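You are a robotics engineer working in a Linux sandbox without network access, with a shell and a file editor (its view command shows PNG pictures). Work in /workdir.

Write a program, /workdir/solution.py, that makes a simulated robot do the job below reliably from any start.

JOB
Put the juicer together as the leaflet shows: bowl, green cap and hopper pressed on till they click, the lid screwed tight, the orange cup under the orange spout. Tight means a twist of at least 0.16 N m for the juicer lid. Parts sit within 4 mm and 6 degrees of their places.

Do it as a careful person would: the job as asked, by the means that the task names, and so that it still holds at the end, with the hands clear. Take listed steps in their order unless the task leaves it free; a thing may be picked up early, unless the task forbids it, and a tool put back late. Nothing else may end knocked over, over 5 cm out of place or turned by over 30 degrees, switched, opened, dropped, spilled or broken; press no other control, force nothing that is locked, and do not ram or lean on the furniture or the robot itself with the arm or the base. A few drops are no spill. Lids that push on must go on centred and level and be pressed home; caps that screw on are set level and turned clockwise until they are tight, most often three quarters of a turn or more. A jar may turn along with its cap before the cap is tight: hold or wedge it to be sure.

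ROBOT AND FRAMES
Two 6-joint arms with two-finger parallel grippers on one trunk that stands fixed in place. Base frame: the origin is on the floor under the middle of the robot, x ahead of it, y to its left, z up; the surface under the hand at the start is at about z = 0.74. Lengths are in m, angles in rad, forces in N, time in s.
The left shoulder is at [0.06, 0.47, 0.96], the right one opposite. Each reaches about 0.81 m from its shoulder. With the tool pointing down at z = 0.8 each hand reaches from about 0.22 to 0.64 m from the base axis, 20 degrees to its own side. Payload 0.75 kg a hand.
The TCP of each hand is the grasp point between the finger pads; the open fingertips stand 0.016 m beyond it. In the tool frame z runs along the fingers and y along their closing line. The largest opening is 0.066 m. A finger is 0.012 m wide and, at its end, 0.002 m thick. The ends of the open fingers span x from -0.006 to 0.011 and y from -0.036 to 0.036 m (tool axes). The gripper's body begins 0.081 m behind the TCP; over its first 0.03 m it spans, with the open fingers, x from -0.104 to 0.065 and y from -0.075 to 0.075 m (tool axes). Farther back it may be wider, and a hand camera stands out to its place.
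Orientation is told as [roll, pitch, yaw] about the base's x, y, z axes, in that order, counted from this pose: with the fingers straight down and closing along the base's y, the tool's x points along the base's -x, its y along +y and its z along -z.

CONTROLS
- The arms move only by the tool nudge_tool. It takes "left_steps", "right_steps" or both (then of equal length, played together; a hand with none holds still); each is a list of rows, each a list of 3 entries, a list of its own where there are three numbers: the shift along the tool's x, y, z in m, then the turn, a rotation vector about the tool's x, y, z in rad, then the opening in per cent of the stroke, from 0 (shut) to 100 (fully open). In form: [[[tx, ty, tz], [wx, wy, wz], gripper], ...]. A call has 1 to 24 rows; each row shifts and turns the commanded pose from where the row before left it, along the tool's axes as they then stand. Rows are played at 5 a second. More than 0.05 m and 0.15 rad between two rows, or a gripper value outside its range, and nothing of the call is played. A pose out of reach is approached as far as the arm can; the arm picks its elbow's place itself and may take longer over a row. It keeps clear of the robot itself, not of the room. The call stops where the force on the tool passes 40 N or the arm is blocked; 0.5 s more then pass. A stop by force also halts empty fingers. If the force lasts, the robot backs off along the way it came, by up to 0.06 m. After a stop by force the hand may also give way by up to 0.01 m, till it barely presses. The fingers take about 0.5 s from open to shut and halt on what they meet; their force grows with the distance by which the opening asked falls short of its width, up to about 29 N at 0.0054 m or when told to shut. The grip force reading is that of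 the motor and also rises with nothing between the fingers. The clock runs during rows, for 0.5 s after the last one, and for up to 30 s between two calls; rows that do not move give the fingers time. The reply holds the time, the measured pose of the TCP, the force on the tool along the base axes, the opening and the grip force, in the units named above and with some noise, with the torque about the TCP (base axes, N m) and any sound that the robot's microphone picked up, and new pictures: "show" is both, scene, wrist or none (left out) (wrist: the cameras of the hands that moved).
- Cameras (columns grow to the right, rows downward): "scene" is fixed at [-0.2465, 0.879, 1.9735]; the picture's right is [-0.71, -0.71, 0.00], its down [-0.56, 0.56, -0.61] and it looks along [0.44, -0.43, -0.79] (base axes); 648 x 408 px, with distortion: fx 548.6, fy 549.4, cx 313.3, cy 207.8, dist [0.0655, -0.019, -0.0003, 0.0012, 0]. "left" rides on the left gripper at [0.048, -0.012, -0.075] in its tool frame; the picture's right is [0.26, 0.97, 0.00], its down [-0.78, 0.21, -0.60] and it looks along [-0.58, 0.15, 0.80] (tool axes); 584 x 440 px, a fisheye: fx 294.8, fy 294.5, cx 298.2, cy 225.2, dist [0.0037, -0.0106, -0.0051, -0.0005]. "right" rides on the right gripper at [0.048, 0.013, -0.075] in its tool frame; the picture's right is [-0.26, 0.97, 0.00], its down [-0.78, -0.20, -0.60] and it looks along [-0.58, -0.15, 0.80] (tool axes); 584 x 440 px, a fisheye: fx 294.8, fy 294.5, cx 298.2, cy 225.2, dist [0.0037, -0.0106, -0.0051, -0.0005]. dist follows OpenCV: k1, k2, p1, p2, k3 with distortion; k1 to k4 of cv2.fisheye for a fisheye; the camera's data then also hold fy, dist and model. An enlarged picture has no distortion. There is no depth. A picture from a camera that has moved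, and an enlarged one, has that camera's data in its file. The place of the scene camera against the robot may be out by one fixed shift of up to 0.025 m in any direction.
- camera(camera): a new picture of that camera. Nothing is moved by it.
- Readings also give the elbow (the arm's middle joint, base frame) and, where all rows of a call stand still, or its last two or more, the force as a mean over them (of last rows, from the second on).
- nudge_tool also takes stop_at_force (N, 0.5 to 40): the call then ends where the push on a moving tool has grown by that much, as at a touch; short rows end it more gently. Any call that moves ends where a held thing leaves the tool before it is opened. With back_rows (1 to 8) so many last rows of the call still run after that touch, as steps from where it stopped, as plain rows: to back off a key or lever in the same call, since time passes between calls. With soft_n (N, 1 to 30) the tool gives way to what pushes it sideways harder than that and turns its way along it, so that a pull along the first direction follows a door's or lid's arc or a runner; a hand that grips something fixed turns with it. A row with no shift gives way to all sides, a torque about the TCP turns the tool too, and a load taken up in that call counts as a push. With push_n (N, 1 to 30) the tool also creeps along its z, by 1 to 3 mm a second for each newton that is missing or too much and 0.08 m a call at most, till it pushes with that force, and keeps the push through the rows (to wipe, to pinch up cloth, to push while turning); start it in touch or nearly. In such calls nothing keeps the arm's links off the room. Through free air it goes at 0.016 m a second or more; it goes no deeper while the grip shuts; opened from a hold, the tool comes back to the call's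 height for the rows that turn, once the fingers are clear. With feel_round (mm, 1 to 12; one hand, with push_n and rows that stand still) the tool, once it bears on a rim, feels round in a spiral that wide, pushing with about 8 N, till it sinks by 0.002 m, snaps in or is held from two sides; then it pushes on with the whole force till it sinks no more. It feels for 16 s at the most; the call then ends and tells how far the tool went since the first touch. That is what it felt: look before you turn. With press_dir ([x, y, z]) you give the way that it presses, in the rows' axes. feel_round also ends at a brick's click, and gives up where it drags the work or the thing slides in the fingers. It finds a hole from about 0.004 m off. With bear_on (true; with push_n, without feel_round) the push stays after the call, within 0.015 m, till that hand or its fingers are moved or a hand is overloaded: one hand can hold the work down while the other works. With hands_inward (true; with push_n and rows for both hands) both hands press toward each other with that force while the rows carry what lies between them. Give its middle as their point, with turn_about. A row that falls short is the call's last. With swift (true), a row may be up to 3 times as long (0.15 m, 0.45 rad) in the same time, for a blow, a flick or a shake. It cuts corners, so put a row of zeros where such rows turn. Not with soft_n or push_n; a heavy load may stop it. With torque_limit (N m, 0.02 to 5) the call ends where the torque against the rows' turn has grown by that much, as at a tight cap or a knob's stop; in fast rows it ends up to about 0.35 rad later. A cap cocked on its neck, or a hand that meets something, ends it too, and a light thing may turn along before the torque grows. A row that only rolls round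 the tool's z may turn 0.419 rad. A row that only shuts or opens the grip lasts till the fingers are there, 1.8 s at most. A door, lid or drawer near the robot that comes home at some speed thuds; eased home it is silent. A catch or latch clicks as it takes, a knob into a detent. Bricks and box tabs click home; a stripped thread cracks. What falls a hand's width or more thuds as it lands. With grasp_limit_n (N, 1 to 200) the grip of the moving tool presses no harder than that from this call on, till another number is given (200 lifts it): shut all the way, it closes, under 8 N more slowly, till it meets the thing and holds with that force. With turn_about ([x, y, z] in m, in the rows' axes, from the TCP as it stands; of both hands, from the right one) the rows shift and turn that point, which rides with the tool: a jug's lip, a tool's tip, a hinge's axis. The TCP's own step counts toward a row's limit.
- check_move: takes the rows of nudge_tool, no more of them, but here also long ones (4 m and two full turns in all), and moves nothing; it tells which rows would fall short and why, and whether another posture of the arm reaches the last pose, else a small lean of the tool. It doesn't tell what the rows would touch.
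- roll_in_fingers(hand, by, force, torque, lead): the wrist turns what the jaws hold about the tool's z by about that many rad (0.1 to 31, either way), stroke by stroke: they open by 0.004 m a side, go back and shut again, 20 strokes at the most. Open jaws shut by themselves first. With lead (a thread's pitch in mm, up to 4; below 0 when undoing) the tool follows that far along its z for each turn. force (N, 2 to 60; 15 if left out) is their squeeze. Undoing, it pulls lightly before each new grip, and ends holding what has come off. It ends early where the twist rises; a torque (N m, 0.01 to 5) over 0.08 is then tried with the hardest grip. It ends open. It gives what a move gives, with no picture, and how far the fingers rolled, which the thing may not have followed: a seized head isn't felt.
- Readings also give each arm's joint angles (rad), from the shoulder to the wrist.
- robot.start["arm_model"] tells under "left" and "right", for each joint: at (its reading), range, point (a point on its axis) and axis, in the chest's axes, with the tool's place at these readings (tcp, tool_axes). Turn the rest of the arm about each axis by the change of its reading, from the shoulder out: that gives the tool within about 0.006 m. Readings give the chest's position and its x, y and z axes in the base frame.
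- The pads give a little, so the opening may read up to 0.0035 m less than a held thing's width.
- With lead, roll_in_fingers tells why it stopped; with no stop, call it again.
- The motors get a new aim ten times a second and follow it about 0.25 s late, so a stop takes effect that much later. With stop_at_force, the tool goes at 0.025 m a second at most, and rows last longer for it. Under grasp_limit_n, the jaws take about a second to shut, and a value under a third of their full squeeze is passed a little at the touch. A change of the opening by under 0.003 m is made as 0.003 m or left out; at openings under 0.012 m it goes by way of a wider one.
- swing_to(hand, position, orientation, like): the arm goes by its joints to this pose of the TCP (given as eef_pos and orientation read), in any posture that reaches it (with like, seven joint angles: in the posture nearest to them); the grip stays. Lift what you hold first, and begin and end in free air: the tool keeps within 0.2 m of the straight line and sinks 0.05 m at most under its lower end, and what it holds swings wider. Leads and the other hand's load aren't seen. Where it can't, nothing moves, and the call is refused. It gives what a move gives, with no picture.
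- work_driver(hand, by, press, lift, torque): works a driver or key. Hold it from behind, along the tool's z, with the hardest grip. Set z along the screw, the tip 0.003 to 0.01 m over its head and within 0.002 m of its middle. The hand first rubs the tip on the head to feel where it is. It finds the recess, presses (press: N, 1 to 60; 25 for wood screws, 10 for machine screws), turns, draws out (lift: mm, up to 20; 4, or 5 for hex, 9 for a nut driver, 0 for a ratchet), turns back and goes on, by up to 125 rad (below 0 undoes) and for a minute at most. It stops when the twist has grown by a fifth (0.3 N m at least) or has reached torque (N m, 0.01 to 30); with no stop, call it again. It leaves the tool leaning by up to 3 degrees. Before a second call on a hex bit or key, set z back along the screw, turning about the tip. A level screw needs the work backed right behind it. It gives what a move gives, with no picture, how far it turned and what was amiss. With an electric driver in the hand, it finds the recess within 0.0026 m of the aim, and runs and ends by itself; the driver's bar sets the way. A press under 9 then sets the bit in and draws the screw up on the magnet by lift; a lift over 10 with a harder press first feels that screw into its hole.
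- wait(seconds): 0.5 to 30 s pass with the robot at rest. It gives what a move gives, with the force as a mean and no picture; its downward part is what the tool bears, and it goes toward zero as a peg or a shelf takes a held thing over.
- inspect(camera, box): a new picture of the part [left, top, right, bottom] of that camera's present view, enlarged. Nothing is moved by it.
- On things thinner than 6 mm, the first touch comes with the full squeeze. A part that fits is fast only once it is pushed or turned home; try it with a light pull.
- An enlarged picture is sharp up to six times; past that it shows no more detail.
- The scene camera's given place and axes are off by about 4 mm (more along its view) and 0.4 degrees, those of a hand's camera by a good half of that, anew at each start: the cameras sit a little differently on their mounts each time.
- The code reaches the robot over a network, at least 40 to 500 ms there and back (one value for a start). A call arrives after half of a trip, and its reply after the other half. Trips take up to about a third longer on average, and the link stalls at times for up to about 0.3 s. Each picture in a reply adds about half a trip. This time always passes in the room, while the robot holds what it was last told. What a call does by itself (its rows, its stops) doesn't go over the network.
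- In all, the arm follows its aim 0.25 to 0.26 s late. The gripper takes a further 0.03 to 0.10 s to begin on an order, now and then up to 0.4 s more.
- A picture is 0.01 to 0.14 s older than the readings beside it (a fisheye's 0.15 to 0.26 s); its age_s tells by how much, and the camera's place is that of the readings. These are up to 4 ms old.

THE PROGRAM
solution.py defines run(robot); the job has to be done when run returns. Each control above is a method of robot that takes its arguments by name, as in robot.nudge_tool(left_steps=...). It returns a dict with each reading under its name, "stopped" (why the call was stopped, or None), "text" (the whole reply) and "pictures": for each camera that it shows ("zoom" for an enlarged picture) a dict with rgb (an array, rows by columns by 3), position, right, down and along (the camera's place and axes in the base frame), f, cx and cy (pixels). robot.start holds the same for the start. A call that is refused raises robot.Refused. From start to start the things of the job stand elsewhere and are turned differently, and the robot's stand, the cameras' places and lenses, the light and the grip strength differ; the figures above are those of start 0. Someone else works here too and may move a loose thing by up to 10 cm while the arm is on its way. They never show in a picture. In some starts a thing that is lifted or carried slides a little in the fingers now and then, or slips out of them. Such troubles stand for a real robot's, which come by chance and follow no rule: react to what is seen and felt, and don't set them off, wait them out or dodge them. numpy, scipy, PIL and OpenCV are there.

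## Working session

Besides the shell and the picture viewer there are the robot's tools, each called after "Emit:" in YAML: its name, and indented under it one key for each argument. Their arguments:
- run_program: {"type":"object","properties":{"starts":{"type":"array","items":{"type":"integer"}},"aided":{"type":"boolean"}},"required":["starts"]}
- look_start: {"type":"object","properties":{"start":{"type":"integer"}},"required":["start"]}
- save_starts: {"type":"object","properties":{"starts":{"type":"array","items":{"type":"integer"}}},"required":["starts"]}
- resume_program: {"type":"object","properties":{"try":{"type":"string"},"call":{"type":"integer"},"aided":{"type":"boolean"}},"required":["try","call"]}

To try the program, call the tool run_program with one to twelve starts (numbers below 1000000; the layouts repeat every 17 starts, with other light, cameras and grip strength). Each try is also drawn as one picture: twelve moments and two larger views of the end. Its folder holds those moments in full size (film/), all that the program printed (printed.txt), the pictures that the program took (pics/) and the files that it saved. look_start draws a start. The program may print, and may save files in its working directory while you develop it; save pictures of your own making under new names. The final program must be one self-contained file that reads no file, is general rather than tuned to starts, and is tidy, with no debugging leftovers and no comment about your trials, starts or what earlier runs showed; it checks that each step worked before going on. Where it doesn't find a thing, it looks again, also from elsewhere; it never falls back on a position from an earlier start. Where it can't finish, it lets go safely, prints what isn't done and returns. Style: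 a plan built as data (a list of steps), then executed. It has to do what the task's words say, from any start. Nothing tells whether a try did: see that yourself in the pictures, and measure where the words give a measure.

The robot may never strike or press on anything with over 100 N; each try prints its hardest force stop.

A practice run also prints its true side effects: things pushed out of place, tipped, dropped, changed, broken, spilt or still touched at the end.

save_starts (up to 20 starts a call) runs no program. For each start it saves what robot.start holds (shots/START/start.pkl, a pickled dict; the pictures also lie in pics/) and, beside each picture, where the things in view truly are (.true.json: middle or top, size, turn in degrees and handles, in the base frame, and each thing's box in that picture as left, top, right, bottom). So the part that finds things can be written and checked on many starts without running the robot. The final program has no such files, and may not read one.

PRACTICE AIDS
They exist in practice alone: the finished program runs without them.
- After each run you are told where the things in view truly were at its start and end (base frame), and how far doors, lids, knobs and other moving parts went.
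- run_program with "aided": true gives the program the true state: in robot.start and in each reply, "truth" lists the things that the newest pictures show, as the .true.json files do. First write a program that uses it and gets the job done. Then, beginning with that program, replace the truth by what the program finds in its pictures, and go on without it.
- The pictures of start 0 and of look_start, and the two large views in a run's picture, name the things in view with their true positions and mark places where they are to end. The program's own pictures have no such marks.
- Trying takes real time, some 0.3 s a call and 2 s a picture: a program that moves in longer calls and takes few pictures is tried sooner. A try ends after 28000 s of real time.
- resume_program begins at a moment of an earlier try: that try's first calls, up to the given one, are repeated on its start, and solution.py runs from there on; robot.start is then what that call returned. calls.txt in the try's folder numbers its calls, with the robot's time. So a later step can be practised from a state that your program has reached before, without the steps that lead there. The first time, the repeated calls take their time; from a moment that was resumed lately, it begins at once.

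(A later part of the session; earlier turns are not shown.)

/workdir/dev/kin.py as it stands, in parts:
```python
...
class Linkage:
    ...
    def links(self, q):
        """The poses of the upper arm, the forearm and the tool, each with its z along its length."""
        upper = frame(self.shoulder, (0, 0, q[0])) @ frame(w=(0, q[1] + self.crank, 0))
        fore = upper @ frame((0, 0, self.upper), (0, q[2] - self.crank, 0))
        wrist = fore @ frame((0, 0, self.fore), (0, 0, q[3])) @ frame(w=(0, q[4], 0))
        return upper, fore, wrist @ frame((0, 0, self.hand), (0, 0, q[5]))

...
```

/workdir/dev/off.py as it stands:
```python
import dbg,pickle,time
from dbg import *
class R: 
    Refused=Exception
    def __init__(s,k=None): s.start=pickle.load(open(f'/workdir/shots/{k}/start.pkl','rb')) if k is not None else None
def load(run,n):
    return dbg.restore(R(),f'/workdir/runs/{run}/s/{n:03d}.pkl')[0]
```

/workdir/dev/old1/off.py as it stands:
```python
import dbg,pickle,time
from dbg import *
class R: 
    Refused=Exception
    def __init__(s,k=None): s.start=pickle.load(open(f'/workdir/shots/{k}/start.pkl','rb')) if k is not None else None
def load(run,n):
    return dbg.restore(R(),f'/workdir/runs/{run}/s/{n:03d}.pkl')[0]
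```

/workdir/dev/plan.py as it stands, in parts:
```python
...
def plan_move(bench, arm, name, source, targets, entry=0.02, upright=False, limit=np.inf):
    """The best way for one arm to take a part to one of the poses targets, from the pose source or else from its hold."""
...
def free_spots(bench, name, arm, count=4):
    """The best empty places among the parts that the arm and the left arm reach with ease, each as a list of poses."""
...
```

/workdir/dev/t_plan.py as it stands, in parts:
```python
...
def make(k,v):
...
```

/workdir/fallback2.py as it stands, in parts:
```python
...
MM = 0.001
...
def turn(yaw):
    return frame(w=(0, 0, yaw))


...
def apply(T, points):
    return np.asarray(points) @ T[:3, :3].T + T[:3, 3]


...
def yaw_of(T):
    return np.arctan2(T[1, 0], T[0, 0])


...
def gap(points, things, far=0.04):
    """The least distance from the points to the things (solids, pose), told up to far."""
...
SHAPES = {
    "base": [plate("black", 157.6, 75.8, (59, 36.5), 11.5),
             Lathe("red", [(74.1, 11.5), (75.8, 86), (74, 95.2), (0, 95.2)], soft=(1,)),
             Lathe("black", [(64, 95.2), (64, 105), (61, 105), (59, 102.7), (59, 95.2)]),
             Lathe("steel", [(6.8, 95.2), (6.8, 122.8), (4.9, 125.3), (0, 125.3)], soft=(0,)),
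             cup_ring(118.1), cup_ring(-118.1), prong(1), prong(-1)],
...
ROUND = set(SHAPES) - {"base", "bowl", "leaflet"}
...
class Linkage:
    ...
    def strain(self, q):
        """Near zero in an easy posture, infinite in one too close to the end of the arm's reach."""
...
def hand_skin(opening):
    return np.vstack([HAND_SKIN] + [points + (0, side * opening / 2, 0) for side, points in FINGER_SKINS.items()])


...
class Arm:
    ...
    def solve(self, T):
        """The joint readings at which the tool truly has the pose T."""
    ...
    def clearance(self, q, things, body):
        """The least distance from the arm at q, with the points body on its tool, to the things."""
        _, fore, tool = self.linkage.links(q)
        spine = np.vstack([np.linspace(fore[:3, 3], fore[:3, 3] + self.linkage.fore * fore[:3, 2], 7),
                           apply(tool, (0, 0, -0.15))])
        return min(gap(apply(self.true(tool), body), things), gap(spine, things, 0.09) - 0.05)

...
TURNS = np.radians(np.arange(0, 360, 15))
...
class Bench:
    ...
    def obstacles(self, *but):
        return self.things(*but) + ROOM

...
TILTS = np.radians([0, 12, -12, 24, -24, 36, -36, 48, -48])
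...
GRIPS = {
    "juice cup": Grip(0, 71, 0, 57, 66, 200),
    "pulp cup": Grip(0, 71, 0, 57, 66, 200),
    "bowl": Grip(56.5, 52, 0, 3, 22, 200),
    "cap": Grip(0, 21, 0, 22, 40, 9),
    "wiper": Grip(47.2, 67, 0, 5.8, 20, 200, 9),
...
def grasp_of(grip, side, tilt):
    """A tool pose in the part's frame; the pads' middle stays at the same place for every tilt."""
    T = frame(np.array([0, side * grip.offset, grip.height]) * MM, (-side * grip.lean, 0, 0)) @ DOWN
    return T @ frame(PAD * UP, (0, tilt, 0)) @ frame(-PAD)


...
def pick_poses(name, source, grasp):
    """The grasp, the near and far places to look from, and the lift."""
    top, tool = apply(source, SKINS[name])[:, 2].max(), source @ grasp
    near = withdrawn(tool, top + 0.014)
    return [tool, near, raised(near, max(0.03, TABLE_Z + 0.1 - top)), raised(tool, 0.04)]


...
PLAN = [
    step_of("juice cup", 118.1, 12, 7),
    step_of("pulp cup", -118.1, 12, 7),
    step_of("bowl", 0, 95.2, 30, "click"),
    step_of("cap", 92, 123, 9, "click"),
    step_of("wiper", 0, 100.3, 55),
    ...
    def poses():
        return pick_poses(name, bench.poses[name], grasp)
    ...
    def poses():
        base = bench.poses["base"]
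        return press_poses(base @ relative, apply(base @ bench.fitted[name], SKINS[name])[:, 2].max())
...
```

```bash
cd /workdir/dev; grep -n "def plan_delivery" -A22 ../fallback2.py; grep -n "def free_spots" -A16 ../fallback2.py; cat > t8.py <<'E'
from t_plan import *
b,_=make(8,0)
for n,p in b.poses.items(): print(n,(p[:3,3]*1000).round())
for st in PLAN:
    if st.part=='cap': break
    del b.poses[st.part]; b.fitted[st.part]=st.seat
for arm in (b.right,b.left):
    sp=plan.free_spots(b,'cap',arm,20); print(arm.hand,len(sp),[tuple((s[0][:2,3]*1000).round()) for s in sp])
    for s in sp[:6]:
        m=plan_move(b,arm,'cap',b.poses['cap'],s); print('  ',m.cost)
E
OMP_NUM_THREADS=1 timeout 500 python t8.py; sed -n 1,136p plan.py
```

```text
1473:def plan_delivery(bench, step, source, arms):
1474-    """A move to the seat, or else one to a place on the table from which the seat is easier to reach."""
1475-    def to_seat(source, limit):
1476-        return plan_move(bench, bench.left, step.part, source, [bench.poses["base"] @ step.seat], step.entry,
1477-                         step.fastening == "screw", limit)
1478-    best, direct = to_seat(source, np.inf) if bench.left in arms else NO_MOVE, True
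1479-    for arm in arms:
1480-        for spot in free_spots(bench, step.part, arm):
1481-            first = plan_move(bench, arm, step.part, source, spot, limit=best.cost - DETOUR)
1482-            if first.cost < np.inf:
1483-                cost = first.cost + DETOUR + to_seat(first.target, best.cost - DETOUR - first.cost).cost
1484-                if cost < best.cost:
1485-                    best, direct = first._replace(cost=cost), False
1486-    return best, direct
1487-
1488-
1489-def plan_righting(bench, name, source, arms):
1490-    """A move that stands a fallen part up, or else lays it down, or leans it till it will tip, so that that gets easier."""
1491-    spots = {arm: sum(free_spots(bench, name, arm), []) for arm in arms}
1492-    best = min((plan_move(bench, arm, name, source, spots[arm]) for arm in arms), key=cost_of)
1493-    for tilt in (LYING[name], 100, TOPPLED[name]):
1494-        for arm, spot in [(arm, spot) for arm in arms for spot in spots[arm]]:
1495-            sides = sides_at(name, spot, tilt)
1453:def free_spots(bench, name, arm):
1454-    """A few empty places among the parts that the arm and the left arm reach with ease, each as a list of poses."""
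1455-    grid = table_grid((0.26, -0.2), (0.62, 0.8), 0.02)
1456-    grid = grid[(grid[:, :2] @ bench.area[:, :2].T + bench.area[:, 2]).max(1) < 0]
1457-    others = np.vstack([bench.points(other, pose) for other, pose in bench.poses.items() if other != name])
1458-    room = np.minimum(cKDTree(others[:, :2]).query(grid[:, :2])[0], grid[:, 0] - PLATFORM_X)
1459-    room -= np.linalg.norm(SKINS[name][:, :2], axis=1).max()
1460-    reach = np.array([np.linalg.norm(grid[:, :2] - a.linkage.shoulder[:2], axis=1) for a in (arm, bench.left)])
1461-    cost = 3 * np.maximum(1 - room / 0.07, 0) ** 2 + (np.maximum(np.abs(reach - 0.41) - 0.09, 0) ** 2).sum(0) / 0.06 ** 2
1462-    spots = []
1463-    for k in np.argsort(cost):
1464-        if len(spots) < 4 and room[k] > 0.02 and all(np.linalg.norm(grid[k] - spot) > 0.05 for spot in spots):
1465-            spots.append(grid[k])
1466-    return [[frame(spot, (0, 0, a)) for a in (TURNS[:1] if name in ROUND else TURNS)] for spot in spots]
1467-
1468-
1469-def sides_at(name, spot, tilt):
base [501. 302. 740.]
juice cup [251.  63. 740.]
pulp cup [272. -89. 740.]
wiper [431. 851. 740.]
strainer [306. 198. 740.]
auger [ 490. -174.  740.]
pusher [355.  14. 740.]
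bowl [292. 641. 740.]
cap [646. 101. 740.]
lid [549. 597. 740.]
hopper [589. -43. 740.]
leaflet [756. 255. 740.]
right 20 [(np.float64(260.0), np.float64(-0.0)), (np.float64(260.0), np.float64(40.0)), (np.float64(280.0), np.float64(-40.0)), (np.float64(300.0), np.float64(-0.0)), (np.float64(300.0), np.float64(40.0)), (np.float64(260.0), np.float64(80.0)), (np.float64(280.0), np.float64(-80.0)), (np.float64(320.0), np.float64(-40.0)), (np.float64(300.0), np.float64(80.0)), (np.float64(320.0), np.float64(-80.0)), (np.float64(360.0), np.float64(-60.0)), (np.float64(340.0), np.float64(80.0)), (np.float64(400.0), np.float64(-40.0)), (np.float64(260.0), np.float64(120.0)), (np.float64(420.0), np.float64(-0.0)), (np.float64(360.0), np.float64(-100.0)), (np.float64(380.0), np.float64(80.0)), (np.float64(420.0), np.float64(40.0)), (np.float64(400.0), np.float64(-80.0)), (np.float64(440.0), np.float64(-40.0))]
   inf
   inf
   inf
   inf
   inf
   inf
left 20 [(np.float64(400.0), np.float64(720.0)), (np.float64(400.0), np.float64(580.0)), (np.float64(360.0), np.float64(600.0)), (np.float64(380.0), np.float64(520.0)), (np.float64(320.0), np.float64(660.0)), (np.float64(400.0), np.float64(640.0)), (np.float64(360.0), np.float64(640.0)), (np.float64(460.0), np.float64(720.0)), (np.float64(360.0), np.float64(680.0)), (np.float64(400.0), np.float64(680.0)), (np.float64(360.0), np.float64(720.0)), (np.float64(420.0), np.float64(540.0)), (np.float64(340.0), np.float64(320.0)), (np.float64(440.0), np.float64(680.0)), (np.float64(360.0), np.float64(560.0)), (np.float64(400.0), np.float64(100.0)), (np.float64(280.0), np.float64(80.0)), (np.float64(360.0), np.float64(360.0)), (np.float64(360.0), np.float64(100.0)), (np.float64(320.0), np.float64(620.0))]
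   inf
   inf
   inf
   inf
   inf
   inf
from bench import *


# --------------------------------------------------------------------- grasps

Grip = namedtuple("Grip", "offset height lean width opening force short", defaults=[0])
Move = namedtuple("Move", "cost arm grip grasp target")
NO_MOVE = Move(np.inf, None, None, None, None)
TILTS = np.radians([0, 12, -12, 24, -24, 36, -36, 48, -48])
SIDE_TILTS = np.radians([side * tilt for tilt in range(24, 181, 12) for side in (1, -1)])
TIP = np.array([0.0037, 0, 0.0155])
DETOUR, EASY = 1.5, 6
ROOMY = 0.018
FALLEN = 0.45

# Where the TCP goes on each part (mm from its axis and over its foot), how its wall leans there (rad),
# how thick it is, how far the fingers open for it (mm), how hard they may squeeze (N),
# and how far short of its seat they have to let it slide in by itself, for lack of room (mm).
GRIPS = {
    "juice cup": Grip(0, 71, 0, 57, 66, 200),
    "pulp cup": Grip(0, 71, 0, 57, 66, 200),
    "bowl": Grip(56.5, 52, 0, 3, 22, 200),
    "cap": Grip(0, 21, 0, 22, 40, 9),
    "wiper": Grip(47.2, 67, 0, 5.8, 20, 200, 9),
    "strainer": Grip(44.5, 80, 0.21, 9, 25, 200, 9),
    "auger": Grip(0, 91, 0, 20, 36, 200),
    "lid": Grip(0, 86, 0, 46, 66, 200),
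    "hopper": Grip(42.9, 33, 0.709, 2.3, 16, 200),
    "pusher": Grip(0, 84, 0, 25, 42, 200),
}

# Grips lower down, for parts that have fallen over.
SPARE_GRIPS = {
    "juice cup": Grip(0, 44, 0, 54, 66, 200),
    "pulp cup": Grip(0, 44, 0, 54, 66, 200),
    "wiper": Grip(49, 13, 0, 9.3, 26, 200),
    "strainer": Grip(0, 26, 0, 55, 66, 200),
    "auger": Grip(0, 52, 0, 55, 66, 200),
    "lid": Grip(60.7, 15, 0, 3.5, 18, 200),
    "hopper": Grip(0, 17, 0, 54, 66, 200),
    "pusher": Grip(0, 40, 0, 35, 52, 200),
}

# Where the fingertips may press a part home (x, y, z on it) and their opening (mm).
PRESSES = {
    "bowl": [(0, 0, 6, 30), (-69, 0, 32.2, 0), (0, 69, 43.2, 0), (69, 0, 26.5, 0)],
    "cap": [(0, 0, 22, 8)],
    "hopper": [(0, 0, 15, 42)],
}


def cost_of(move):
    return move.cost


def grasp_of(grip, side, tilt):
    """A tool pose in the part's frame; the pads' middle stays at the same place for every tilt."""
    T = frame(np.array([0, side * grip.offset, grip.height]) * MM, (-side * grip.lean, 0, 0)) @ DOWN
    return T @ frame(PAD * UP, (0, tilt, 0)) @ frame(-PAD)


def withdrawn(tool, height):
    """The tool, drawn back along its fingers until their tips are at that height."""
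    return backed(tool, (height - apply(tool, (0, 0, 0.016))[2]) / max(-tool[2, 2], 0.5))


def pick_poses(name, source, grasp):
    """The grasp, the near and far places to look from, the lift, and the middle of the approach."""
    top, tool = apply(source, SKINS[name])[:, 2].max(), source @ grasp
    near = withdrawn(tool, top + 0.014)
    return [tool, near, raised(near, max(0.03, TABLE_Z + 0.1 - top)), raised(tool, 0.04), (tool + near) / 2]


def place_poses(tool, entry):
    """The seat, the place to look from, and the retreat."""
    return [tool, raised(tool, entry + 0.03), withdrawn(tool, apply(tool, (0, 0, 0.016))[2] + 0.04)]


def best_way(arm, ways, things, opening, touched, limit):
    """The cheapest of the ways (lists of tool poses) that the arm can go freely for less than limit: its cost and number."""
    body, strains = hand_skin(opening), []
    for way in ways:
        strain = 2 * (1 + way[0][2, 2]) if way[0][2, 2] < -0.15 else np.inf
        reached = strain < limit and arm.linkage.strain(arm.solve(way[0])) < limit
        strains.append(strain + max(arm.linkage.strain(arm.solve(T)) for T in way) if reached else np.inf)
    best = (np.inf, 0)
    for k in np.argsort(strains):
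        cost, rooms = strains[k], np.full(2, ROOMY)
        for T in ways[k]:
            if cost < limit:
                q = arm.solve(T)
                rooms = np.minimum(rooms, [arm.clearance(q, group, body) for group in (things, TABLE)])
                cost = strains[k] + (1 - rooms / ROOMY) ** 2 @ (5, 2) if rooms.min() > 0.002 else np.inf
        if cost < limit and gap(apply(ways[k][0], body), touched) > 0.001:
            best, limit = (cost, k), cost
    return best


def plan_place(bench, arm, name, grip, grasp, targets, entry, limit):
    """The best way to put a part, held in that grasp, at one of the poses targets; a round one is turned at will."""
    targets = [target @ turn(a) for target in targets for a in (TURNS if name in ROUND else [0])]
    ways = [place_poses(raised(T, grip.short * MM) @ grasp, entry) for T in targets]
    cost, k = best_way(arm, ways, bench.obstacles(name), grip.opening * MM, [], limit)
    return Move(cost, arm, grip, grasp, targets[k])


def choices(name, source, target, upright):
    """The grips and tilts that may take a part from one pose to another, each after its cost; the cheapest first."""
    slopes = np.array([slope_of(source), slope_of(target)])
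    if slopes[0] < FALLEN:
        grips, tilts = [GRIPS[name]], TILTS[:1] if upright else TILTS
    else:
        grips, tilts = [table[name] for table in (GRIPS, SPARE_GRIPS) if name in table], SIDE_TILTS
    return sorted((1.5 * ((abs(tilt) - slopes) ** 2).sum() + k, grip, tilt) for k, grip in enumerate(grips) for tilt in tilts)


def plan_move(bench, arm, name, source, targets, entry=0.02, upright=False, limit=np.inf):
    """The best way for one arm to take a part to one of the poses targets, from the pose source or else from its hold."""
    if not targets or (source is None and upright and arm.hold[2, 2] > -0.99):
        return NO_MOVE
    if source is None:
        return plan_place(bench, arm, name, arm.manner, inv(arm.hold), targets, entry, limit)
    things, best = bench.obstacles(name), NO_MOVE
    for cost, grip, tilt in choices(name, source, targets[0], upright):
        for side in (1, -1) if grip.offset else (1,):
            for turns in [TURNS] if name in ROUND else TURNS[:, None]:
                if cost < limit:
                    grasps = [turn(a) @ grasp_of(grip, side, tilt) for a in turns]
                    take, k = best_way(arm, [pick_poses(name, source, grasp) for grasp in grasps], things,
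                                       grip.opening * MM, [(SHAPES[name], source)], limit - cost)
                    if take < np.inf:
                        move = plan_place(bench, arm, name, grip, grasps[k], targets, entry, limit - cost - take)
                        best = min(best, move._replace(cost=cost + take + move.cost), key=cost_of)
                        limit = min(limit, best.cost)
    return best
```

```bash
cd /workdir/dev; grep -n "def best_way" -A22 ../fallback2.py; grep -n "def pick_poses" -A6 ../fallback2.py; cat > t8.py <<'E'
from t_plan import *
b,_=make(8,0)
for st in PLAN:
    if st.part=='cap': break
    del b.poses[st.part]; b.fitted[st.part]=st.seat
arm=b.left; g=GRIPS['cap']; src=b.poses['cap']; things=b.obstacles('cap'); body=hand_skin(g.opening*MM)
print(len(TURNS), np.degrees(yaw_of(src)) if 'yaw_of' in dir() else '', 'cap' in ROUND)
for tilt in TILTS:
  for a in TURNS:
    gr=turn(a)@grasp_of(g,1,tilt); way=pick_poses('cap',src,gr)
    s=[arm.linkage.strain(arm.solve(T)) for T in way]
    if max(s)<np.inf:
        print(round(np.degrees(tilt)),round(np.degrees(a)),np.round(s,1),[round(arm.clearance(arm.solve(T),things,body)*1000) for T in way],[round(arm.clearance(arm.solve(T),TABLE,body)*1000) for T in way], round(gap(apply(way[0],body),[(SHAPES['cap'],src)])*1000,1))
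E
OMP_NUM_THREADS=1 timeout 500 python t8.py
```

```text
1395:def best_way(arm, ways, things, opening, touched, limit):
1396-    """The cheapest of the ways (lists of tool poses) that the arm can go freely for less than limit: its cost and number."""
1397-    body, strains = hand_skin(opening), []
1398-    for way in ways:
1399-        strain = 2 * (1 + way[0][2, 2]) if way[0][2, 2] < -0.15 else np.inf
1400-        reached = strain < limit and arm.linkage.strain(arm.solve(way[0])) < limit
1401-        strains.append(strain + max(arm.linkage.strain(arm.solve(T)) for T in way) if reached else np.inf)
1402-    best = (np.inf, 0)
1403-    for k in np.argsort(strains):
1404-        cost = strains[k]
1405-        for T in ways[k]:
1406-            if cost < limit:
1407-                room = arm.clearance(arm.solve(T), things, body)
1408-                cost = max(cost, strains[k] + 2 * max(1 - room / 0.018, 0) ** 2) if room > 0.002 else np.inf
1409-        if cost < limit and gap(apply(ways[k][0], body), touched) > 0.001:
1410-            best, limit = (cost, k), cost
1411-    return best
1412-
1413-
1414-def plan_place(bench, arm, name, grip, grasp, targets, entry, limit):
1415-    """The best way to put a part, held in that grasp, at one of the poses targets; a round one is turned at will."""
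1416-    targets = [target @ turn(a) for target in targets for a in (TURNS if name in ROUND else [0])]
1417-    ways = [place_poses(raised(T, grip.short * MM) @ grasp, entry) for T in targets]
1383:def pick_poses(name, source, grasp):
1384-    """The grasp, the near and far places to look from, and the lift."""
1385-    top, tool = apply(source, SKINS[name])[:, 2].max(), source @ grasp
1386-    near = withdrawn(tool, top + 0.014)
1387-    return [tool, near, raised(near, max(0.03, TABLE_Z + 0.1 - top)), raised(tool, 0.04)]
1388-
1389-
24 43.0 True
36 90 [1.2 0.5 0.2 0.8 0.8] [-5, -7, 9, -1, -10] [5, 36, 40, 40, 20] 9.1
36 120 [1.2 0.5 0.2 0.8 0.8] [0, 1, 18, -1, 1] [5, 36, 40, 40, 20] 9.1
-36 270 [1.1 0.4 0.1 0.6 0.6] [6, 1, 22, 12, -1] [3, 32, 40, 40, 17] 9.3
-36 285 [0.9 0.5 0.  0.5 0.6] [-2, -1, 32, 10, -11] [3, 32, 40, 40, 17] 9.3
-36 300 [1.1 0.4 0.1 0.7 0.6] [9, 4, 22, 12, 0] [3, 32, 40, 40, 17] 9.3
48 75 [1.2 0.5 0.2 0.7 0.8] [-32, -33, -1, -13, -29] [-1, 30, 40, 39, 15] 9.1
48 135 [1.2 0.5 0.2 0.7 0.8] [7, -1, 38, 23, 1] [-1, 30, 40, 39, 15] 9.1
-48 255 [1.2 0.5 0.1 0.7 0.8] [-29, -23, 28, 3, -24] [2, 30, 40, 40, 16] 9.1
-48 315 [1.2 0.5 0.1 0.7 0.8] [9, 5, 35, 19, 1] [2, 30, 40, 40, 16] 9.1
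```

```bash
cd /workdir/runs; for d in *_start8 *_start25 *_start42 *_start59 *_start76; do [ -f $d/log.txt ] && { echo == $d; grep -n -i "cap" $d/log.txt | head -12; }; done 2>/dev/null | cut -c1-200 | tail -70; cd ../dev; grep -n "def clearance" -A22 arm.py kin.py; grep -n "def obstacles" -A10 bench.py
```

```text
== 031_start8
11:   [13] seek cap 0.87 n=85 d=[-0.6  1.6 -1.8] [0. 0. 0.]
15:  scan [16 t=10.0] cpu 8.5 missing [] base [-11, -9] 0d bowl [-8, -5] 0d lid [-9, -5] wipe [-9, -4] stra [-11, -8] hopp [-10, -9] juic [-11, -12] auge [-9, -13] cap [-10, -12] push [-10, -13] pulp 
21:  anchor [19 t=31.2] cpu 0.8 base [-3, -4] 0d bowl [-1, 0] 0d lid [-1, -1] wipe [-1, 1] stra [-3, -4] hopp [-2, -5] juic [-3, -7] auge [-1, -9] cap [-2, -7] push [-2, -8] pulp [-2, -10] leaf [-2, -
89:== cap call 115 t=185.2
91:   [117] sight cap 0.82 n=265 d=[-3.7 -1.5  3.1] [-0.4  0.  -0. ]
92:   [119] sight cap 0.90 n=300 d=[-0.6 -1.2  0.2] [-0.1  0.3 -0. ]
93:   [127] check_hold cap 0.57 n=250 d=[ 1.2  2.7 -0.5] [-0.6 -0.5  0.2]
95:== cap call 127 t=206.4
97:   [129] check_hold cap 0.70 n=245 d=[ 2.5 -0.4 -0.8] [ 0.3 -0.7 -0. ]
99:   [133] check_hold cap 0.88 n=265 d=[-3.   0.4  1.1] [ 0.1  0.8 -0. ]
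101:  offer [137 t=221.2] cpu 1.0 REL cap est [-0.4 -0.4 17.1] true [ 0.  -0.1 17. ] err [-0.5 -0.4  0.1] tilt 1
103:   [139] check_hold cap 0.90 n=270 d=[-0.2  0.1  0.1] [0.5 0.5 0. ]
== 049_start59
24:   [19] seek cap 0.86 n=121 d=[-0.5 -0.7 -0.5] [-0.  0. -0.]
25:  seek [19 t=11.8] cpu 0.4 cap False merit 0.53 score 0.86 share 1.00
32:  scan [22 t=11.8] cpu 15.6 missing ['bowl', 'auger'] base [-6, 8] -0d lid [-3, 9] wipe [-2, 11] stra [-3, 11] hopp [-4, 9] juic [-5, 9] cap [-7, 8] push [-4, 10] pulp [-6, 10] auge [1, 6] bowl [-1
39:  anchor [26 t=33.6] cpu 1.4 base [-1, -2] -0d lid [2, -1] wipe [2, 0] stra [2, 1] hopp [0, -2] juic [0, -1] cap [-2, -2] push [1, -1] pulp [-1, 0] leaf [1, -2] -0d auge [6, -4] bowl [3, 3] 0d
50:  scan [35 t=33.6] cpu 6.6 missing ['bowl', 'auger'] base [-1, -2] -0d lid [2, -1] wipe [2, 0] stra [2, 1] hopp [0, -2] juic [0, -1] cap [-2, -2] push [1, -1] pulp [-1, 0] leaf [1, -2] -0d auge [8,
61:  scan [47 t=53.8] cpu 9.2 missing ['bowl'] base [-1, -2] -0d lid [2, -1] wipe [2, 0] stra [2, 1] hopp [0, -2] juic [0, -1] cap [-2, -2] push [1, -1] pulp [-1, 0] leaf [1, -2] -0d auge [-1, -3] bow
65:  scan [53 t=76.2] cpu 6.0 missing [] base [-1, -2] -0d lid [2, -1] wipe [2, 0] stra [2, 1] hopp [0, -2] juic [0, -1] cap [-2, -2] push [1, -1] pulp [-1, 0] leaf [1, -2] -0d auge [-1, -3] bowl [2, 
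167:== cap call 188 t=240.8
169:   [190] sight cap 0.80 n=254 d=[-3.9 -4.   3. ] [-0.5 -0.3 -0. ]
172:   [195] sight cap 0.91 n=185 d=[ 0.1 -1.4 -0.6] [-0.1  0.3 -0.1]
174:   [204] check_hold cap 0.81 n=146 d=[ 2.  -0.5 -0.5] [-0.1  0.2 -0. ]
176:== cap call 204 t=261.0
== 056_start76
26:   [20] seek cap 0.88 n=76 d=[-0.3 -2.  -0.7] [ 0.  0. -0.]
27:  seek [20 t=8.4] cpu 0.5 cap False merit 0.51 score 0.88 share 1.00
39:  scan [28 t=8.4] cpu 18.0 missing [] base [-2, -6] 0d bowl [1, -5] 0d lid [-1, -5] wipe [-1, -3] stra [0, -7] hopp [0, -8] juic [-2, -8] auge [7, -24] cap [-1, -6] push [-2, -6] pulp [-2, -10]
46:  anchor [32 t=33.7] cpu 1.7 base [-1, -3] 0d bowl [2, -2] 0d lid [0, -2] wipe [0, 0] stra [1, -4] hopp [1, -5] juic [-1, -5] auge [8, -21] cap [0, -3] push [-1, -3] pulp [0, -7] leaf [-2, 0] -1d
47:  scan [33 t=33.7] cpu 0.1 missing [] base [-1, -3] 0d bowl [2, -2] 0d lid [0, -2] wipe [0, 0] stra [1, -4] hopp [1, -5] juic [-1, -5] auge [8, -21] cap [0, -3] push [-1, -3] pulp [0, -7] leaf [-2,
481:VERDICT FAIL ['pulp cup [ 1.2 11.1 -4. ] tilt 16', 'bowl [ -4.2  63.1 -21.2] tilt 18', 'cap [ 140.2 -109.1 -123. ] tilt 0', 'wiper [ -70.   549.  -100.3] tilt 0', 'strainer [-195.  -104.  -100.3] 
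arm.py:230:    def clearance(self, q, things, body):
arm.py-231-        """The least distance from the arm at q, with the points body on its tool, to the things."""
arm.py-232-        _, fore, tool = self.linkage.links(q)
arm.py-233-        spine = np.vstack([np.linspace(fore[:3, 3], fore[:3, 3] + self.linkage.fore * fore[:3, 2], 7),
arm.py-234-                           apply(tool, (0, 0, -0.15))])
arm.py-235-        return min(gap(apply(self.true(tool), body), things), gap(spine, things, 0.09) - 0.05)
arm.py-236-
arm.py-237-    def row(self, step=np.eye(4)):
arm.py-238-        return [step[:3, 3].tolist(), rotvec(step).tolist(), round(100 * self.opening / STROKE, 1)]
arm.py-239-
arm.py-240-    def nudge(self, rows, **options):
arm.py-241-        """Plays the rows; tells why they were stopped, if they were."""
arm.py-242-        self.reply = self.link.call("nudge_tool", **{self.hand + "_steps": rows}, **options)
arm.py-243-        return self.reply["stopped"]
arm.py-244-
arm.py-245-    def run(self, rows, **options):
arm.py-246-        """Plays any number of rows that have to be played to their end."""
arm.py-247-        for chunk in np.array_split(np.arange(len(rows)), -(-len(rows) // 24)):
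arm.py-248-            if self.nudge([rows[k] for k in chunk], **options):
arm.py-249-                self.lead, self.heading = np.zeros(6), np.zeros(6)
arm.py-250-                raise Trouble("the %s arm was %s" % (self.hand, self.reply["stopped"].split(";")[0]))
arm.py-251-
arm.py-252-    def play(self, path, step, **options):
70:    def obstacles(self, *but):
71-        return self.things(*but) + ROOM
72-
73-    def top(self):
74-        """The height of the juicer so far."""
75-        return self.points("base", np.eye(4))[:, 2].max()
76-
77-    def roof(self):
78-        """How high the juicer reaches, with a lost part that may have fallen on it."""
79-        return TABLE_Z + self.top() + 0.09 * bool(self.fallen.intersection(self.missing))
80-
```

```bash
cd /workdir/dev; cat job.py
```

```text
from plan import *


# -------------------------------------------------------------------- the job

Step = namedtuple("Step", "part seat entry fastening")


def step_of(part, x, z, entry, fastening=None):
    return Step(part, frame((x * MM, 0, z * MM)), entry * MM, fastening)


# The leaflet's steps: each part's seat on the base, and how far over the seat it is free of the rest (mm).
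PLAN = [
    step_of("juice cup", 118.1, 12, 7),
    step_of("pulp cup", -118.1, 12, 7),
    step_of("bowl", 0, 95.2, 30, "click"),
    step_of("cap", 92, 123, 9, "click"),
    step_of("wiper", 0, 100.3, 55),
    step_of("strainer", 0, 100.3, 25),
    step_of("auger", 0, 104, 22),
    step_of("lid", 0, 145.2, 10, "screw"),
    step_of("hopper", 0, 238.2, 12, "click"),
    step_of("pusher", 0, 208.2, 45),
]

# How far from its seat a part may rest before it is fastened: sideways and upward (m), and by its tilt (rad).
RESTS = {None: (0.005, 0.004, 0.09), "click": (0.003, 0.005, 0.09), "screw": (0.003, 0.007, 0.09)}
CREEP = 0.00245
EMPTY = 0.0008
TWIST = 0.3
WRIST_END = 2.8


# Taking up and setting down.

def holds(arm):
    """Finds how the load lies in the fingers, and tells whether it is both felt and seen there."""
    return abs(arm.width - arm.manner.width * MM) < 0.0045 and arm.check_hold()


def need_hold(arm):
    if not holds(arm):
        raise Trouble("the %s does not lie in the fingers as it should" % arm.load)


def approach(bench, arm, name, grasp):
    """Aims from close by and goes the last stretch slowly; friction or a touch may stop that, and then it aims again."""
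    def poses():
        return pick_poses(name, bench.poses[name], grasp)
    arm.settle(poses()[1], 0.002)
    for force in (13, 20, 27):
        bench.sight(arm, name)
        arm.settle(poses()[1], 0.001)
        with suppress(Trouble):
            return arm.line(poses()[0], stop_at_force=force)
        arm.settle(poses()[1], 0.002)
    raise Trouble("something is in the way of the fingers")


def pick(bench, move, name):
    """Takes up a part, unless it turns out to stand so far off that the move has to be planned anew."""
    arm, grip, planned = move.arm, move.grip, bench.poses[name]
    bench.park(bench.other(arm))
    arm.opening = grip.opening * MM
    bench.travel(arm, arm.solve(pick_poses(name, planned, move.grasp)[2]))
    if not arm.calibrated:
        arm.calibrate()
    bench.sight(arm, name, 0.011, 0.06)
    bench.review(planned[:3, 3], name)
    if np.abs(bench.poses[name] - planned)[:3, 3].max() > 0.02:
        return
    approach(bench, arm, name, move.grasp)
    arm.grip(0, grasp_limit_n=grip.force)
    arm.load, arm.hold, arm.manner = name, inv(arm.pose) @ bench.poses.pop(name), grip
    bench.last_seen.pop(name, None)
    arm.line(raised(arm.pose, 0.04), 0.01)
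    need_hold(arm)


def lower(arm, tool, touch=True, **options):
    """Lets the load down toward the hand's pose tool and, if it is to touch, a little farther."""
    height = arm.pose[2, 3] - tool[2, 3]
    while True:
        stopped = arm.push(6, int(np.clip(max(height, 0) / CREEP + 5 * touch, 1, 24)), **options)
        before, height = height, arm.pose[2, 3] - tool[2, 3]
        if stopped or height < 0.003 or before - height < (0.03 if options else 0.004):
            return


def let_go(arm):
    """Opens the fingers and draws them back."""
    arm.grip(arm.manner.opening * MM)
    arm.load = None
    arm.line(place_poses(arm.pose, 0)[2], 0.012)


def set_down(bench, arm, target):
    name = arm.load
    bench.travel(arm, arm.solve(raised(target @ inv(arm.hold), 0.04)))
    need_hold(arm)
    bench.review(target[:3, 3])
    arm.settle(raised(target @ inv(arm.hold), 0.018), 0.003)
    lower(arm, raised(target @ inv(arm.hold), -0.01))
    bench.poses[name] = frame((arm.pose @ arm.hold - target)[:3, 3] * (1, 1, 0)) @ target
    let_go(arm)
    if slope_of(target) > FALLEN:
        bench.drop(name, target)


def put_aside(bench, arm):
    """Lets the load down on a free place just as it hangs, which may be from the very fingertips."""
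    name, stance = arm.load, frame(-arm.pose[:3, 3]) @ arm.pose
    if arm.pose[2, 3] > TABLE_Z + 0.14:
        hang = np.linalg.norm(apply(arm.hold, SKINS[name]), axis=1).max()
        ways = [[raised(spot[0], hang + 0.02) @ turn(a) @ stance] for spot in free_spots(bench, name, arm) for a in TURNS]
        cost, k = best_way(arm, ways, bench.obstacles(), arm.width, [], np.inf)
        arm.hold = inv(arm.pose) @ raised(arm.pose @ arm.hold, -0.03)
        if cost < np.inf:
            with suppress(Trouble):
                bench.travel(arm, arm.solve(ways[k][0]))
    lower(arm, raised(arm.pose, TABLE_Z + 0.03 - arm.pose[2, 3]))
    let_go(arm)
    bench.drop(name, arm.pose)


# Putting on.

def over(bench, seat, height):
    """The left hand's pose that has its load so high over a seat."""
    return raised(bench.poses["base"] @ seat @ inv(bench.left.hold), height)


def misfit(bench, seat, pose):
    """How far a pose is from a seat: sideways and upward (m), and by its tilt (rad)."""
    error = inv(bench.poses["base"] @ seat) @ pose
    return np.linalg.norm(error[:2, 3]), error[2, 3], slope_of(error)


def rests_in(bench, step, seat, pose):
    return np.less(misfit(bench, seat, pose), RESTS[step.fastening]).all()


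def offer(bench, step, seat):
    """Brings the load to just over its seat."""
    arm, clear = bench.left, max(bench.top() + 0.025 - seat[2, 3], step.entry + 0.04)
    bench.travel(arm, bench.vantage(arm, over(bench, seat, clear)))
    need_hold(arm)
    bench.sight(arm, "base", 0.006, 0.04)
    arm.settle(over(bench, seat, clear), 0.003)
    arm.line(over(bench, seat, step.entry + 0.028))
    need_hold(arm)
    if bench.sees_juicer(arm, arm.pose):
        bench.sight(arm, "base")
    arm.descend(over(bench, seat, step.entry + 0.003))


def insert(bench, step, seat):
    """Lets the load into its seat; if it catches, aims anew where it is seen to be off, or else feels for the way in."""
    arm, short, options = bench.left, bench.left.manner.short * MM, {}
    for _ in range(5):
        lower(arm, over(bench, seat, short), not short, **options)
        need_hold(arm)
        aside, height, _ = misfit(bench, seat, arm.pose @ arm.hold)
        if rests_in(bench, step, raised(seat, short), arm.pose @ arm.hold):
            if short and height < short - 0.002:
                arm.line(raised(arm.pose, short - height))
            return
        options = dict(feel_round=4) if aside < 0.002 and not options else {}
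        if not options:
            arm.line(over(bench, seat, height + 0.02), 0.01)
            need_hold(arm)
            arm.descend(over(bench, seat, height + 0.003))
    raise Trouble("the %s doesn't go into its seat" % step.part)


def regrip(arm):
    """Turns the open hand back and takes the lid again, centred and gently so as not to pry the bowl loose."""
    held = arm.hold
    arm.grip(STROKE)
    lid = arm.pose @ held
    arm.play(arm.straight(arm.pose, lid @ turn(2.75) @ inv(held), 0.02)
             + arm.straight(lid @ turn(2.75) @ inv(held), lid @ turn(5.5) @ inv(held), 0.02), 0.03)
    arm.hold = inv(arm.pose) @ lid
    arm.check_hold()
    arm.settle(frame((arm.pose @ arm.hold)[:3, 3] - (arm.pose @ held)[:3, 3]) @ arm.pose)
    arm.grip(0, grasp_limit_n=5)
    arm.grip(0, grasp_limit_n=200)
    arm.hold = held


def screw(arm):
    """Turns the lid clockwise, pressing lightly, until the twist stops it twice running; backs out if it is cocked."""
    axis = apply(arm.hold, (0, 0, arm.manner.height * MM - PAD[2])).tolist()
    turned, stops = 0, 0
    while stops < 2 and turned < 16:
        before, angle = arm.angles[5], 0.04 if stops else 0.1
        rows = min(int((WRIST_END + 0.1 - before) / angle), 8 if stops else 16)
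        if rows < 3:
            regrip(arm)
            continue
        stopped = arm.nudge([arm.row(turn(angle))] * rows, push_n=6, torque_limit=TWIST, turn_about=axis)
        arm.take_up_strain()
        turned += arm.angles[5] - before
        stops = stops + 1 if stopped and "torque" in stopped else 0
    if turned < 1.5:
        arm.nudge([arm.row(turn(-0.1))] * (int(turned / 0.1) + 2), push_n=2, turn_about=axis)
    if not 1.5 <= turned < 16:
        raise Trouble("the lid's thread did not take")


def bear_down(arm, forces, travel):
    """Presses harder and harder until there is a click or the hand has gone down by more than travel."""
    snaps, height = arm.link.snaps, arm.pose[2, 3]
    for force in forces:
        if arm.link.snaps == snaps and height - arm.pose[2, 3] < travel:
            arm.push(force, 7 if force == forces[0] else 4)


def install(bench, step, target):
    """Puts the load in its seat, screws it on or presses it home as far as the grip allows, and lets go."""
    arm = bench.left
    if step.fastening == "screw":
        target = target @ turn(arm.solve(target @ inv(arm.hold))[5] + WRIST_END - 0.1)
    seat = inv(bench.poses["base"]) @ target
    offer(bench, step, seat)
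    snaps = bench.link.snaps
    insert(bench, step, seat)
    if step.fastening == "screw":
        screw(arm)
    elif step.fastening == "click" and not arm.manner.offset:
        arm.grip(0, grasp_limit_n=200)
        bear_down(arm, (8, 12, 16, 20, 24), 0.005)
    if step.fastening == "click" and bench.link.snaps > snaps:
        bench.clicked.add(step.part)
    bench.fitted[step.part] = seat
    let_go(arm)
    if step.fastening != "screw" and step.part not in bench.clicked:
        examine(bench, step)


def perches(bench, step):
    """The poses in which a part might lie across the top of the juicer."""
    poses = []
    for tilt, centre in [(0.5, np.zeros(3))] + [(tilt, middle_of(step.part)) for tilt in (0.6, 0.95, 1.35)]:
        for a in TURNS[::2]:
            pose = frame(UP * (bench.top() + 0.07), (tilt * np.cos(a), tilt * np.sin(a), 0)) @ frame(-centre)
            while gap(apply(pose, SKINS[step.part]), bench.group("base")) > 0.002 and pose[2, 3] > 0:
                pose = raised(pose, -0.003)
            poses.append(bench.poses["base"] @ pose)
    return poses


def look_on_juicer(bench, step, seat, lying=False):
    """Where a part is seen: in its seat, caught over it or, if asked, lying across the top; None if it isn't."""
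    arm, name = bench.left, step.part
    view, eye = bench.sight(arm, "base", 0.002, 0.02), inv(arm.camera)
    blockers = arm.blockers() + placed([thing for thing in bench.things() if thing[0] is not SHAPES[name]], eye)
    best = None
    for height, tilt in [(0, 0.02)] + [(height, 0.06) for height in np.arange(0, step.entry + 0.005, 0.012)]:
        prior = eye @ raised(bench.poses["base"] @ seat, height)
        found = fit(view, [(SHAPES[name], np.eye(4))], prior, doubt(prior, tilt / 15, tilt), blockers)
        if best is None or found.score > best.score + 0.05:
            best = found
        if best.score > CLEAR:
            break
    if lying and best.score <= CLEAR:
        poses = perches(bench, step)
        view = arm.look(np.vstack([apply(pose, SKINS[name]) for pose in poses]))
        for prior in eye @ poses:
            found = fit(view, [(SHAPES[name], np.eye(4))], prior, doubt(prior @ frame(middle_of(name)), 0.007, 0.15), blockers)
            if found.score > max(best.score + 0.05, 0.52):
                best = found
    return arm.camera @ best.pose if best.score >= FAIR else None


def examine(bench, step):
    """Looks whether a part that has been let go sits in its place; if not, it counts as loose again."""
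    pose = look_on_juicer(bench, step, bench.fitted[step.part])
    if pose is None or not rests_in(bench, step, bench.fitted[step.part], pose):
        del bench.fitted[step.part]
        if pose is None:
            raise bench.drop(step.part, bench.poses["base"] @ step.seat)
        bench.poses[step.part] = pose
        raise Trouble("the %s sits badly" % step.part)


# Pressing home.

def unlatched(bench):
    """How many of the parts that have been put on still have to click, or have to click again."""
    return len(set(bench.fitted) & set(PRESSES)) - bench.link.snaps + bench.link.pops


def press(bench, name):
    """Presses a part home with the fingertips; tells whether it clicked."""
    arm, snaps = bench.left, bench.link.snaps
    spot, relative = plan_press(bench, name)

    def poses():
        base = bench.poses["base"]
        return press_poses(base @ relative, apply(base @ bench.fitted[name], SKINS[name])[:, 2].max())
    arm.opening = spot[3] * MM
    bench.travel(arm, arm.solve(poses()[2]))
    bench.sight(arm, "base", 0.002, 0.02)
    arm.settle(poses()[1], 0.001)
    arm.line(poses()[0])
    bear_down(arm, (8, 15, 21, 26, 30, 30), 0.016)
    if bench.link.snaps > snaps:
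        bench.clicked.add(name)
    else:
        bench.pressed_in_vain.append(spot)
    arm.line(poses()[0])
    arm.line(poses()[2])
    return bench.link.snaps > snaps


def latch(bench, step):
    """Presses home what was heard to come loose, most likely the bowl, and then the step's own part."""
    if len(bench.clicked) > bench.link.snaps - bench.link.pops:
        if not any(press(bench, name) for name in ("bowl", "bowl", "bowl", "hopper", "cap") if name in bench.clicked):
            raise Trouble("the part that came loose did not click again")
    elif not press(bench, step.part):
        examine(bench, step)
        raise Trouble("the %s did not click" % step.part)


# Working through the plan.

def give_up_hold(bench, arm, step):
    """Notes that the load has slipped out, and looks for it on the juicer if it was over that."""
    last = arm.pose @ arm.hold
    let_go(arm)
    bench.drop(step.part, last)
    if arm is bench.left and misfit(bench, step.seat, last)[0] < 0.05:
        pose = look_on_juicer(bench, step, step.seat, lying=step.seat[0, 3] == 0)
        if pose is not None:
            bench.poses[step.part] = pose
            bench.confirm(step.part)


def recover(bench, step):
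    """Sorts out what the hands still hold after a trouble."""
    for arm in [arm for arm in bench.arms if arm.load]:
        if step.part in bench.fitted:
            let_go(arm)
            continue
        arm.grip(0)
        if holds(arm):
            continue
        if arm.width > EMPTY:
            put_aside(bench, arm)
        else:
            give_up_hold(bench, arm, step)


def advance(bench, step):
    """Takes the next action that a step needs; tells whether the step is done."""
    holder = next((arm for arm in bench.arms if arm.load), None)
    if bench.missing:
        bench.survey()
    elif not bench.anchored:
        bench.anchor()
    elif step.part not in bench.fitted:
        move, direct = plan_route(bench, step, holder)
        if not holder:
            pick(bench, move, step.part)
        elif direct:
            install(bench, step, move.target)
        else:
            set_down(bench, holder, move.target)
    elif unlatched(bench) > 0:
        latch(bench, step)
    else:
        return True
    return False


def carry_out(bench, step):
    """Works at a step until it is done, through a few troubles."""
    troubles, sorted_out = 0, 0
    for _ in range(40):
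        try:
            if sorted_out < troubles:
                recover(bench, step)
                sorted_out = troubles
            if advance(bench, step):
                return
        except Trouble as trouble:
            print("%s: %s" % (step.part, trouble))
            troubles += 1
            if troubles == 10:
                break
    raise Trouble("too many troubles")


def run(robot):
    bench, todo = Bench(robot), list(PLAN)
    try:
        while todo:
            carry_out(bench, todo[0])
            todo.pop(0)
        print("The juicer is put together.")
    except Trouble as trouble:
        print("Not done (%s): %s" % (trouble, ", ".join(step.part for step in todo)))
    for arm in bench.arms:
        try:
            if arm.load:
                put_aside(bench, arm)
            bench.park(arm)
        except Trouble as trouble:
            print("The %s hand stays where it is: %s" % (arm.hand, trouble))
```

```bash
cd /workdir/dev; cat >> t8.py <<'E'
gr=turn(np.radians(300))@grasp_of(g,1,np.radians(-36)); way=pick_poses('cap',src,gr)
for f in np.linspace(0,1,6):
    T=way[0]*(1-f)+way[1]*f; q=arm.solve(T); _,fore,tool=arm.linkage.links(q)
    spine = np.vstack([np.linspace(fore[:3, 3], fore[:3, 3] + arm.linkage.fore * fore[:3, 2], 7),apply(tool, (0, 0, -0.15))])
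    print(f,[(round(gap(apply(tool,body),[t])*1000),round((gap(spine,[t],0.09)-0.05)*1000)) for t in things])
print([ [n for n in SHAPES if SHAPES[n] is t[0]] for t in things])
E
OMP_NUM_THREADS=1 timeout 500 python t8.py | tail -8; grep -n "def hand_skin" -B3 -A22 arm.py kin.py parts.py | head -60; grep -n "^def gap" -A14 *.py | head -30
```

```text
-48 315 [1.2 0.5 0.1 0.7 0.8] [9, 5, 35, 19, 1] [2, 30, 40, 40, 16] 9.1
0.0 [(26, 40), (9, 18), (40, 40), (40, 10), (40, 40), (40, 40), (40, 40), (40, 40), (40, 40), (40, 40), (13, 40), (40, 40)]
0.2 [(30, 40), (4, 21), (40, 40), (38, 12), (40, 40), (40, 40), (40, 40), (40, 40), (40, 40), (40, 40), (19, 40), (40, 40)]
0.4 [(33, 40), (0, 23), (40, 40), (32, 10), (40, 40), (40, 40), (40, 40), (40, 40), (40, 40), (40, 40), (25, 40), (40, 40)]
0.6000000000000001 [(37, 40), (2, 27), (40, 40), (29, 9), (40, 40), (40, 40), (40, 40), (40, 40), (40, 40), (40, 40), (32, 40), (40, 40)]
0.8 [(40, 40), (1, 31), (40, 40), (25, 7), (40, 40), (40, 40), (40, 40), (40, 40), (40, 40), (40, 40), (38, 40), (40, 40)]
1.0 [(40, 40), (4, 35), (40, 40), (20, 6), (40, 40), (40, 40), (40, 40), (40, 40), (40, 40), (40, 40), (40, 40), (40, 40)]
[['base'], ['juice cup'], ['pulp cup'], ['bowl'], ['wiper'], ['strainer'], ['auger'], ['pusher'], ['lid'], ['hopper'], ['leaflet'], []]
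arm.py-41-        return reply
arm.py-42-
arm.py-43-
arm.py:44:def hand_skin(opening):
arm.py-45-    return np.vstack([HAND_SKIN] + [points + (0, side * opening / 2, 0) for side, points in FINGER_SKINS.items()])
arm.py-46-
arm.py-47-
arm.py-48-def between(a, b, step, swing):
arm.py-49-    """Poses along the straight way from a (left out) to b."""
arm.py-50-    w = rotvec(inv(a) @ b)
arm.py-51-    n = max(1, int(np.ceil(max(np.linalg.norm(b[:3, 3] - a[:3, 3]) / step, np.linalg.norm(w) / swing))))
arm.py-52-    return [frame((b[:3, 3] - a[:3, 3]) * s) @ a @ frame(w=w * s) for s in np.arange(1, n + 1) / n]
arm.py-53-
arm.py-54-
arm.py-55-def raised(T, height):
arm.py-56-    return frame(UP * height) @ T
arm.py-57-
arm.py-58-
arm.py-59-def backed(T, distance):
arm.py-60-    return T @ frame((0, 0, -distance))
arm.py-61-
arm.py-62-
arm.py-63-def enlarge(link, camera, points, least):
arm.py-64-    """An enlarged picture of the points, which are given in the camera's frame."""
arm.py-65-    lens = link.start["pictures"][camera]
arm.py-66-    size = np.array(lens["rgb"].shape[1::-1])
geo.py:217:def gap(points, things, far=0.04):
geo.py-218-    """The least distance from the points to the things (solids, pose), told up to far."""
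geo.py-219-    least = far
geo.py-220-    for solids, pose in things:
geo.py-221-        own = apply(inv(pose), points)
geo.py-222-        away = np.linalg.norm(own, axis=1)
geo.py-223-        for solid in solids:
geo.py-224-            near = away < solid.radius + least
geo.py-225-            if near.any():
geo.py-226-                least = min(least, solid.distance(own[near]).min())
geo.py-227-    return least
geo.py-228-
geo.py-229-
geo.py-230-def skin(solids, spacing):
geo.py-231-    return np.vstack([solid.surface(spacing) for solid in solids])
```

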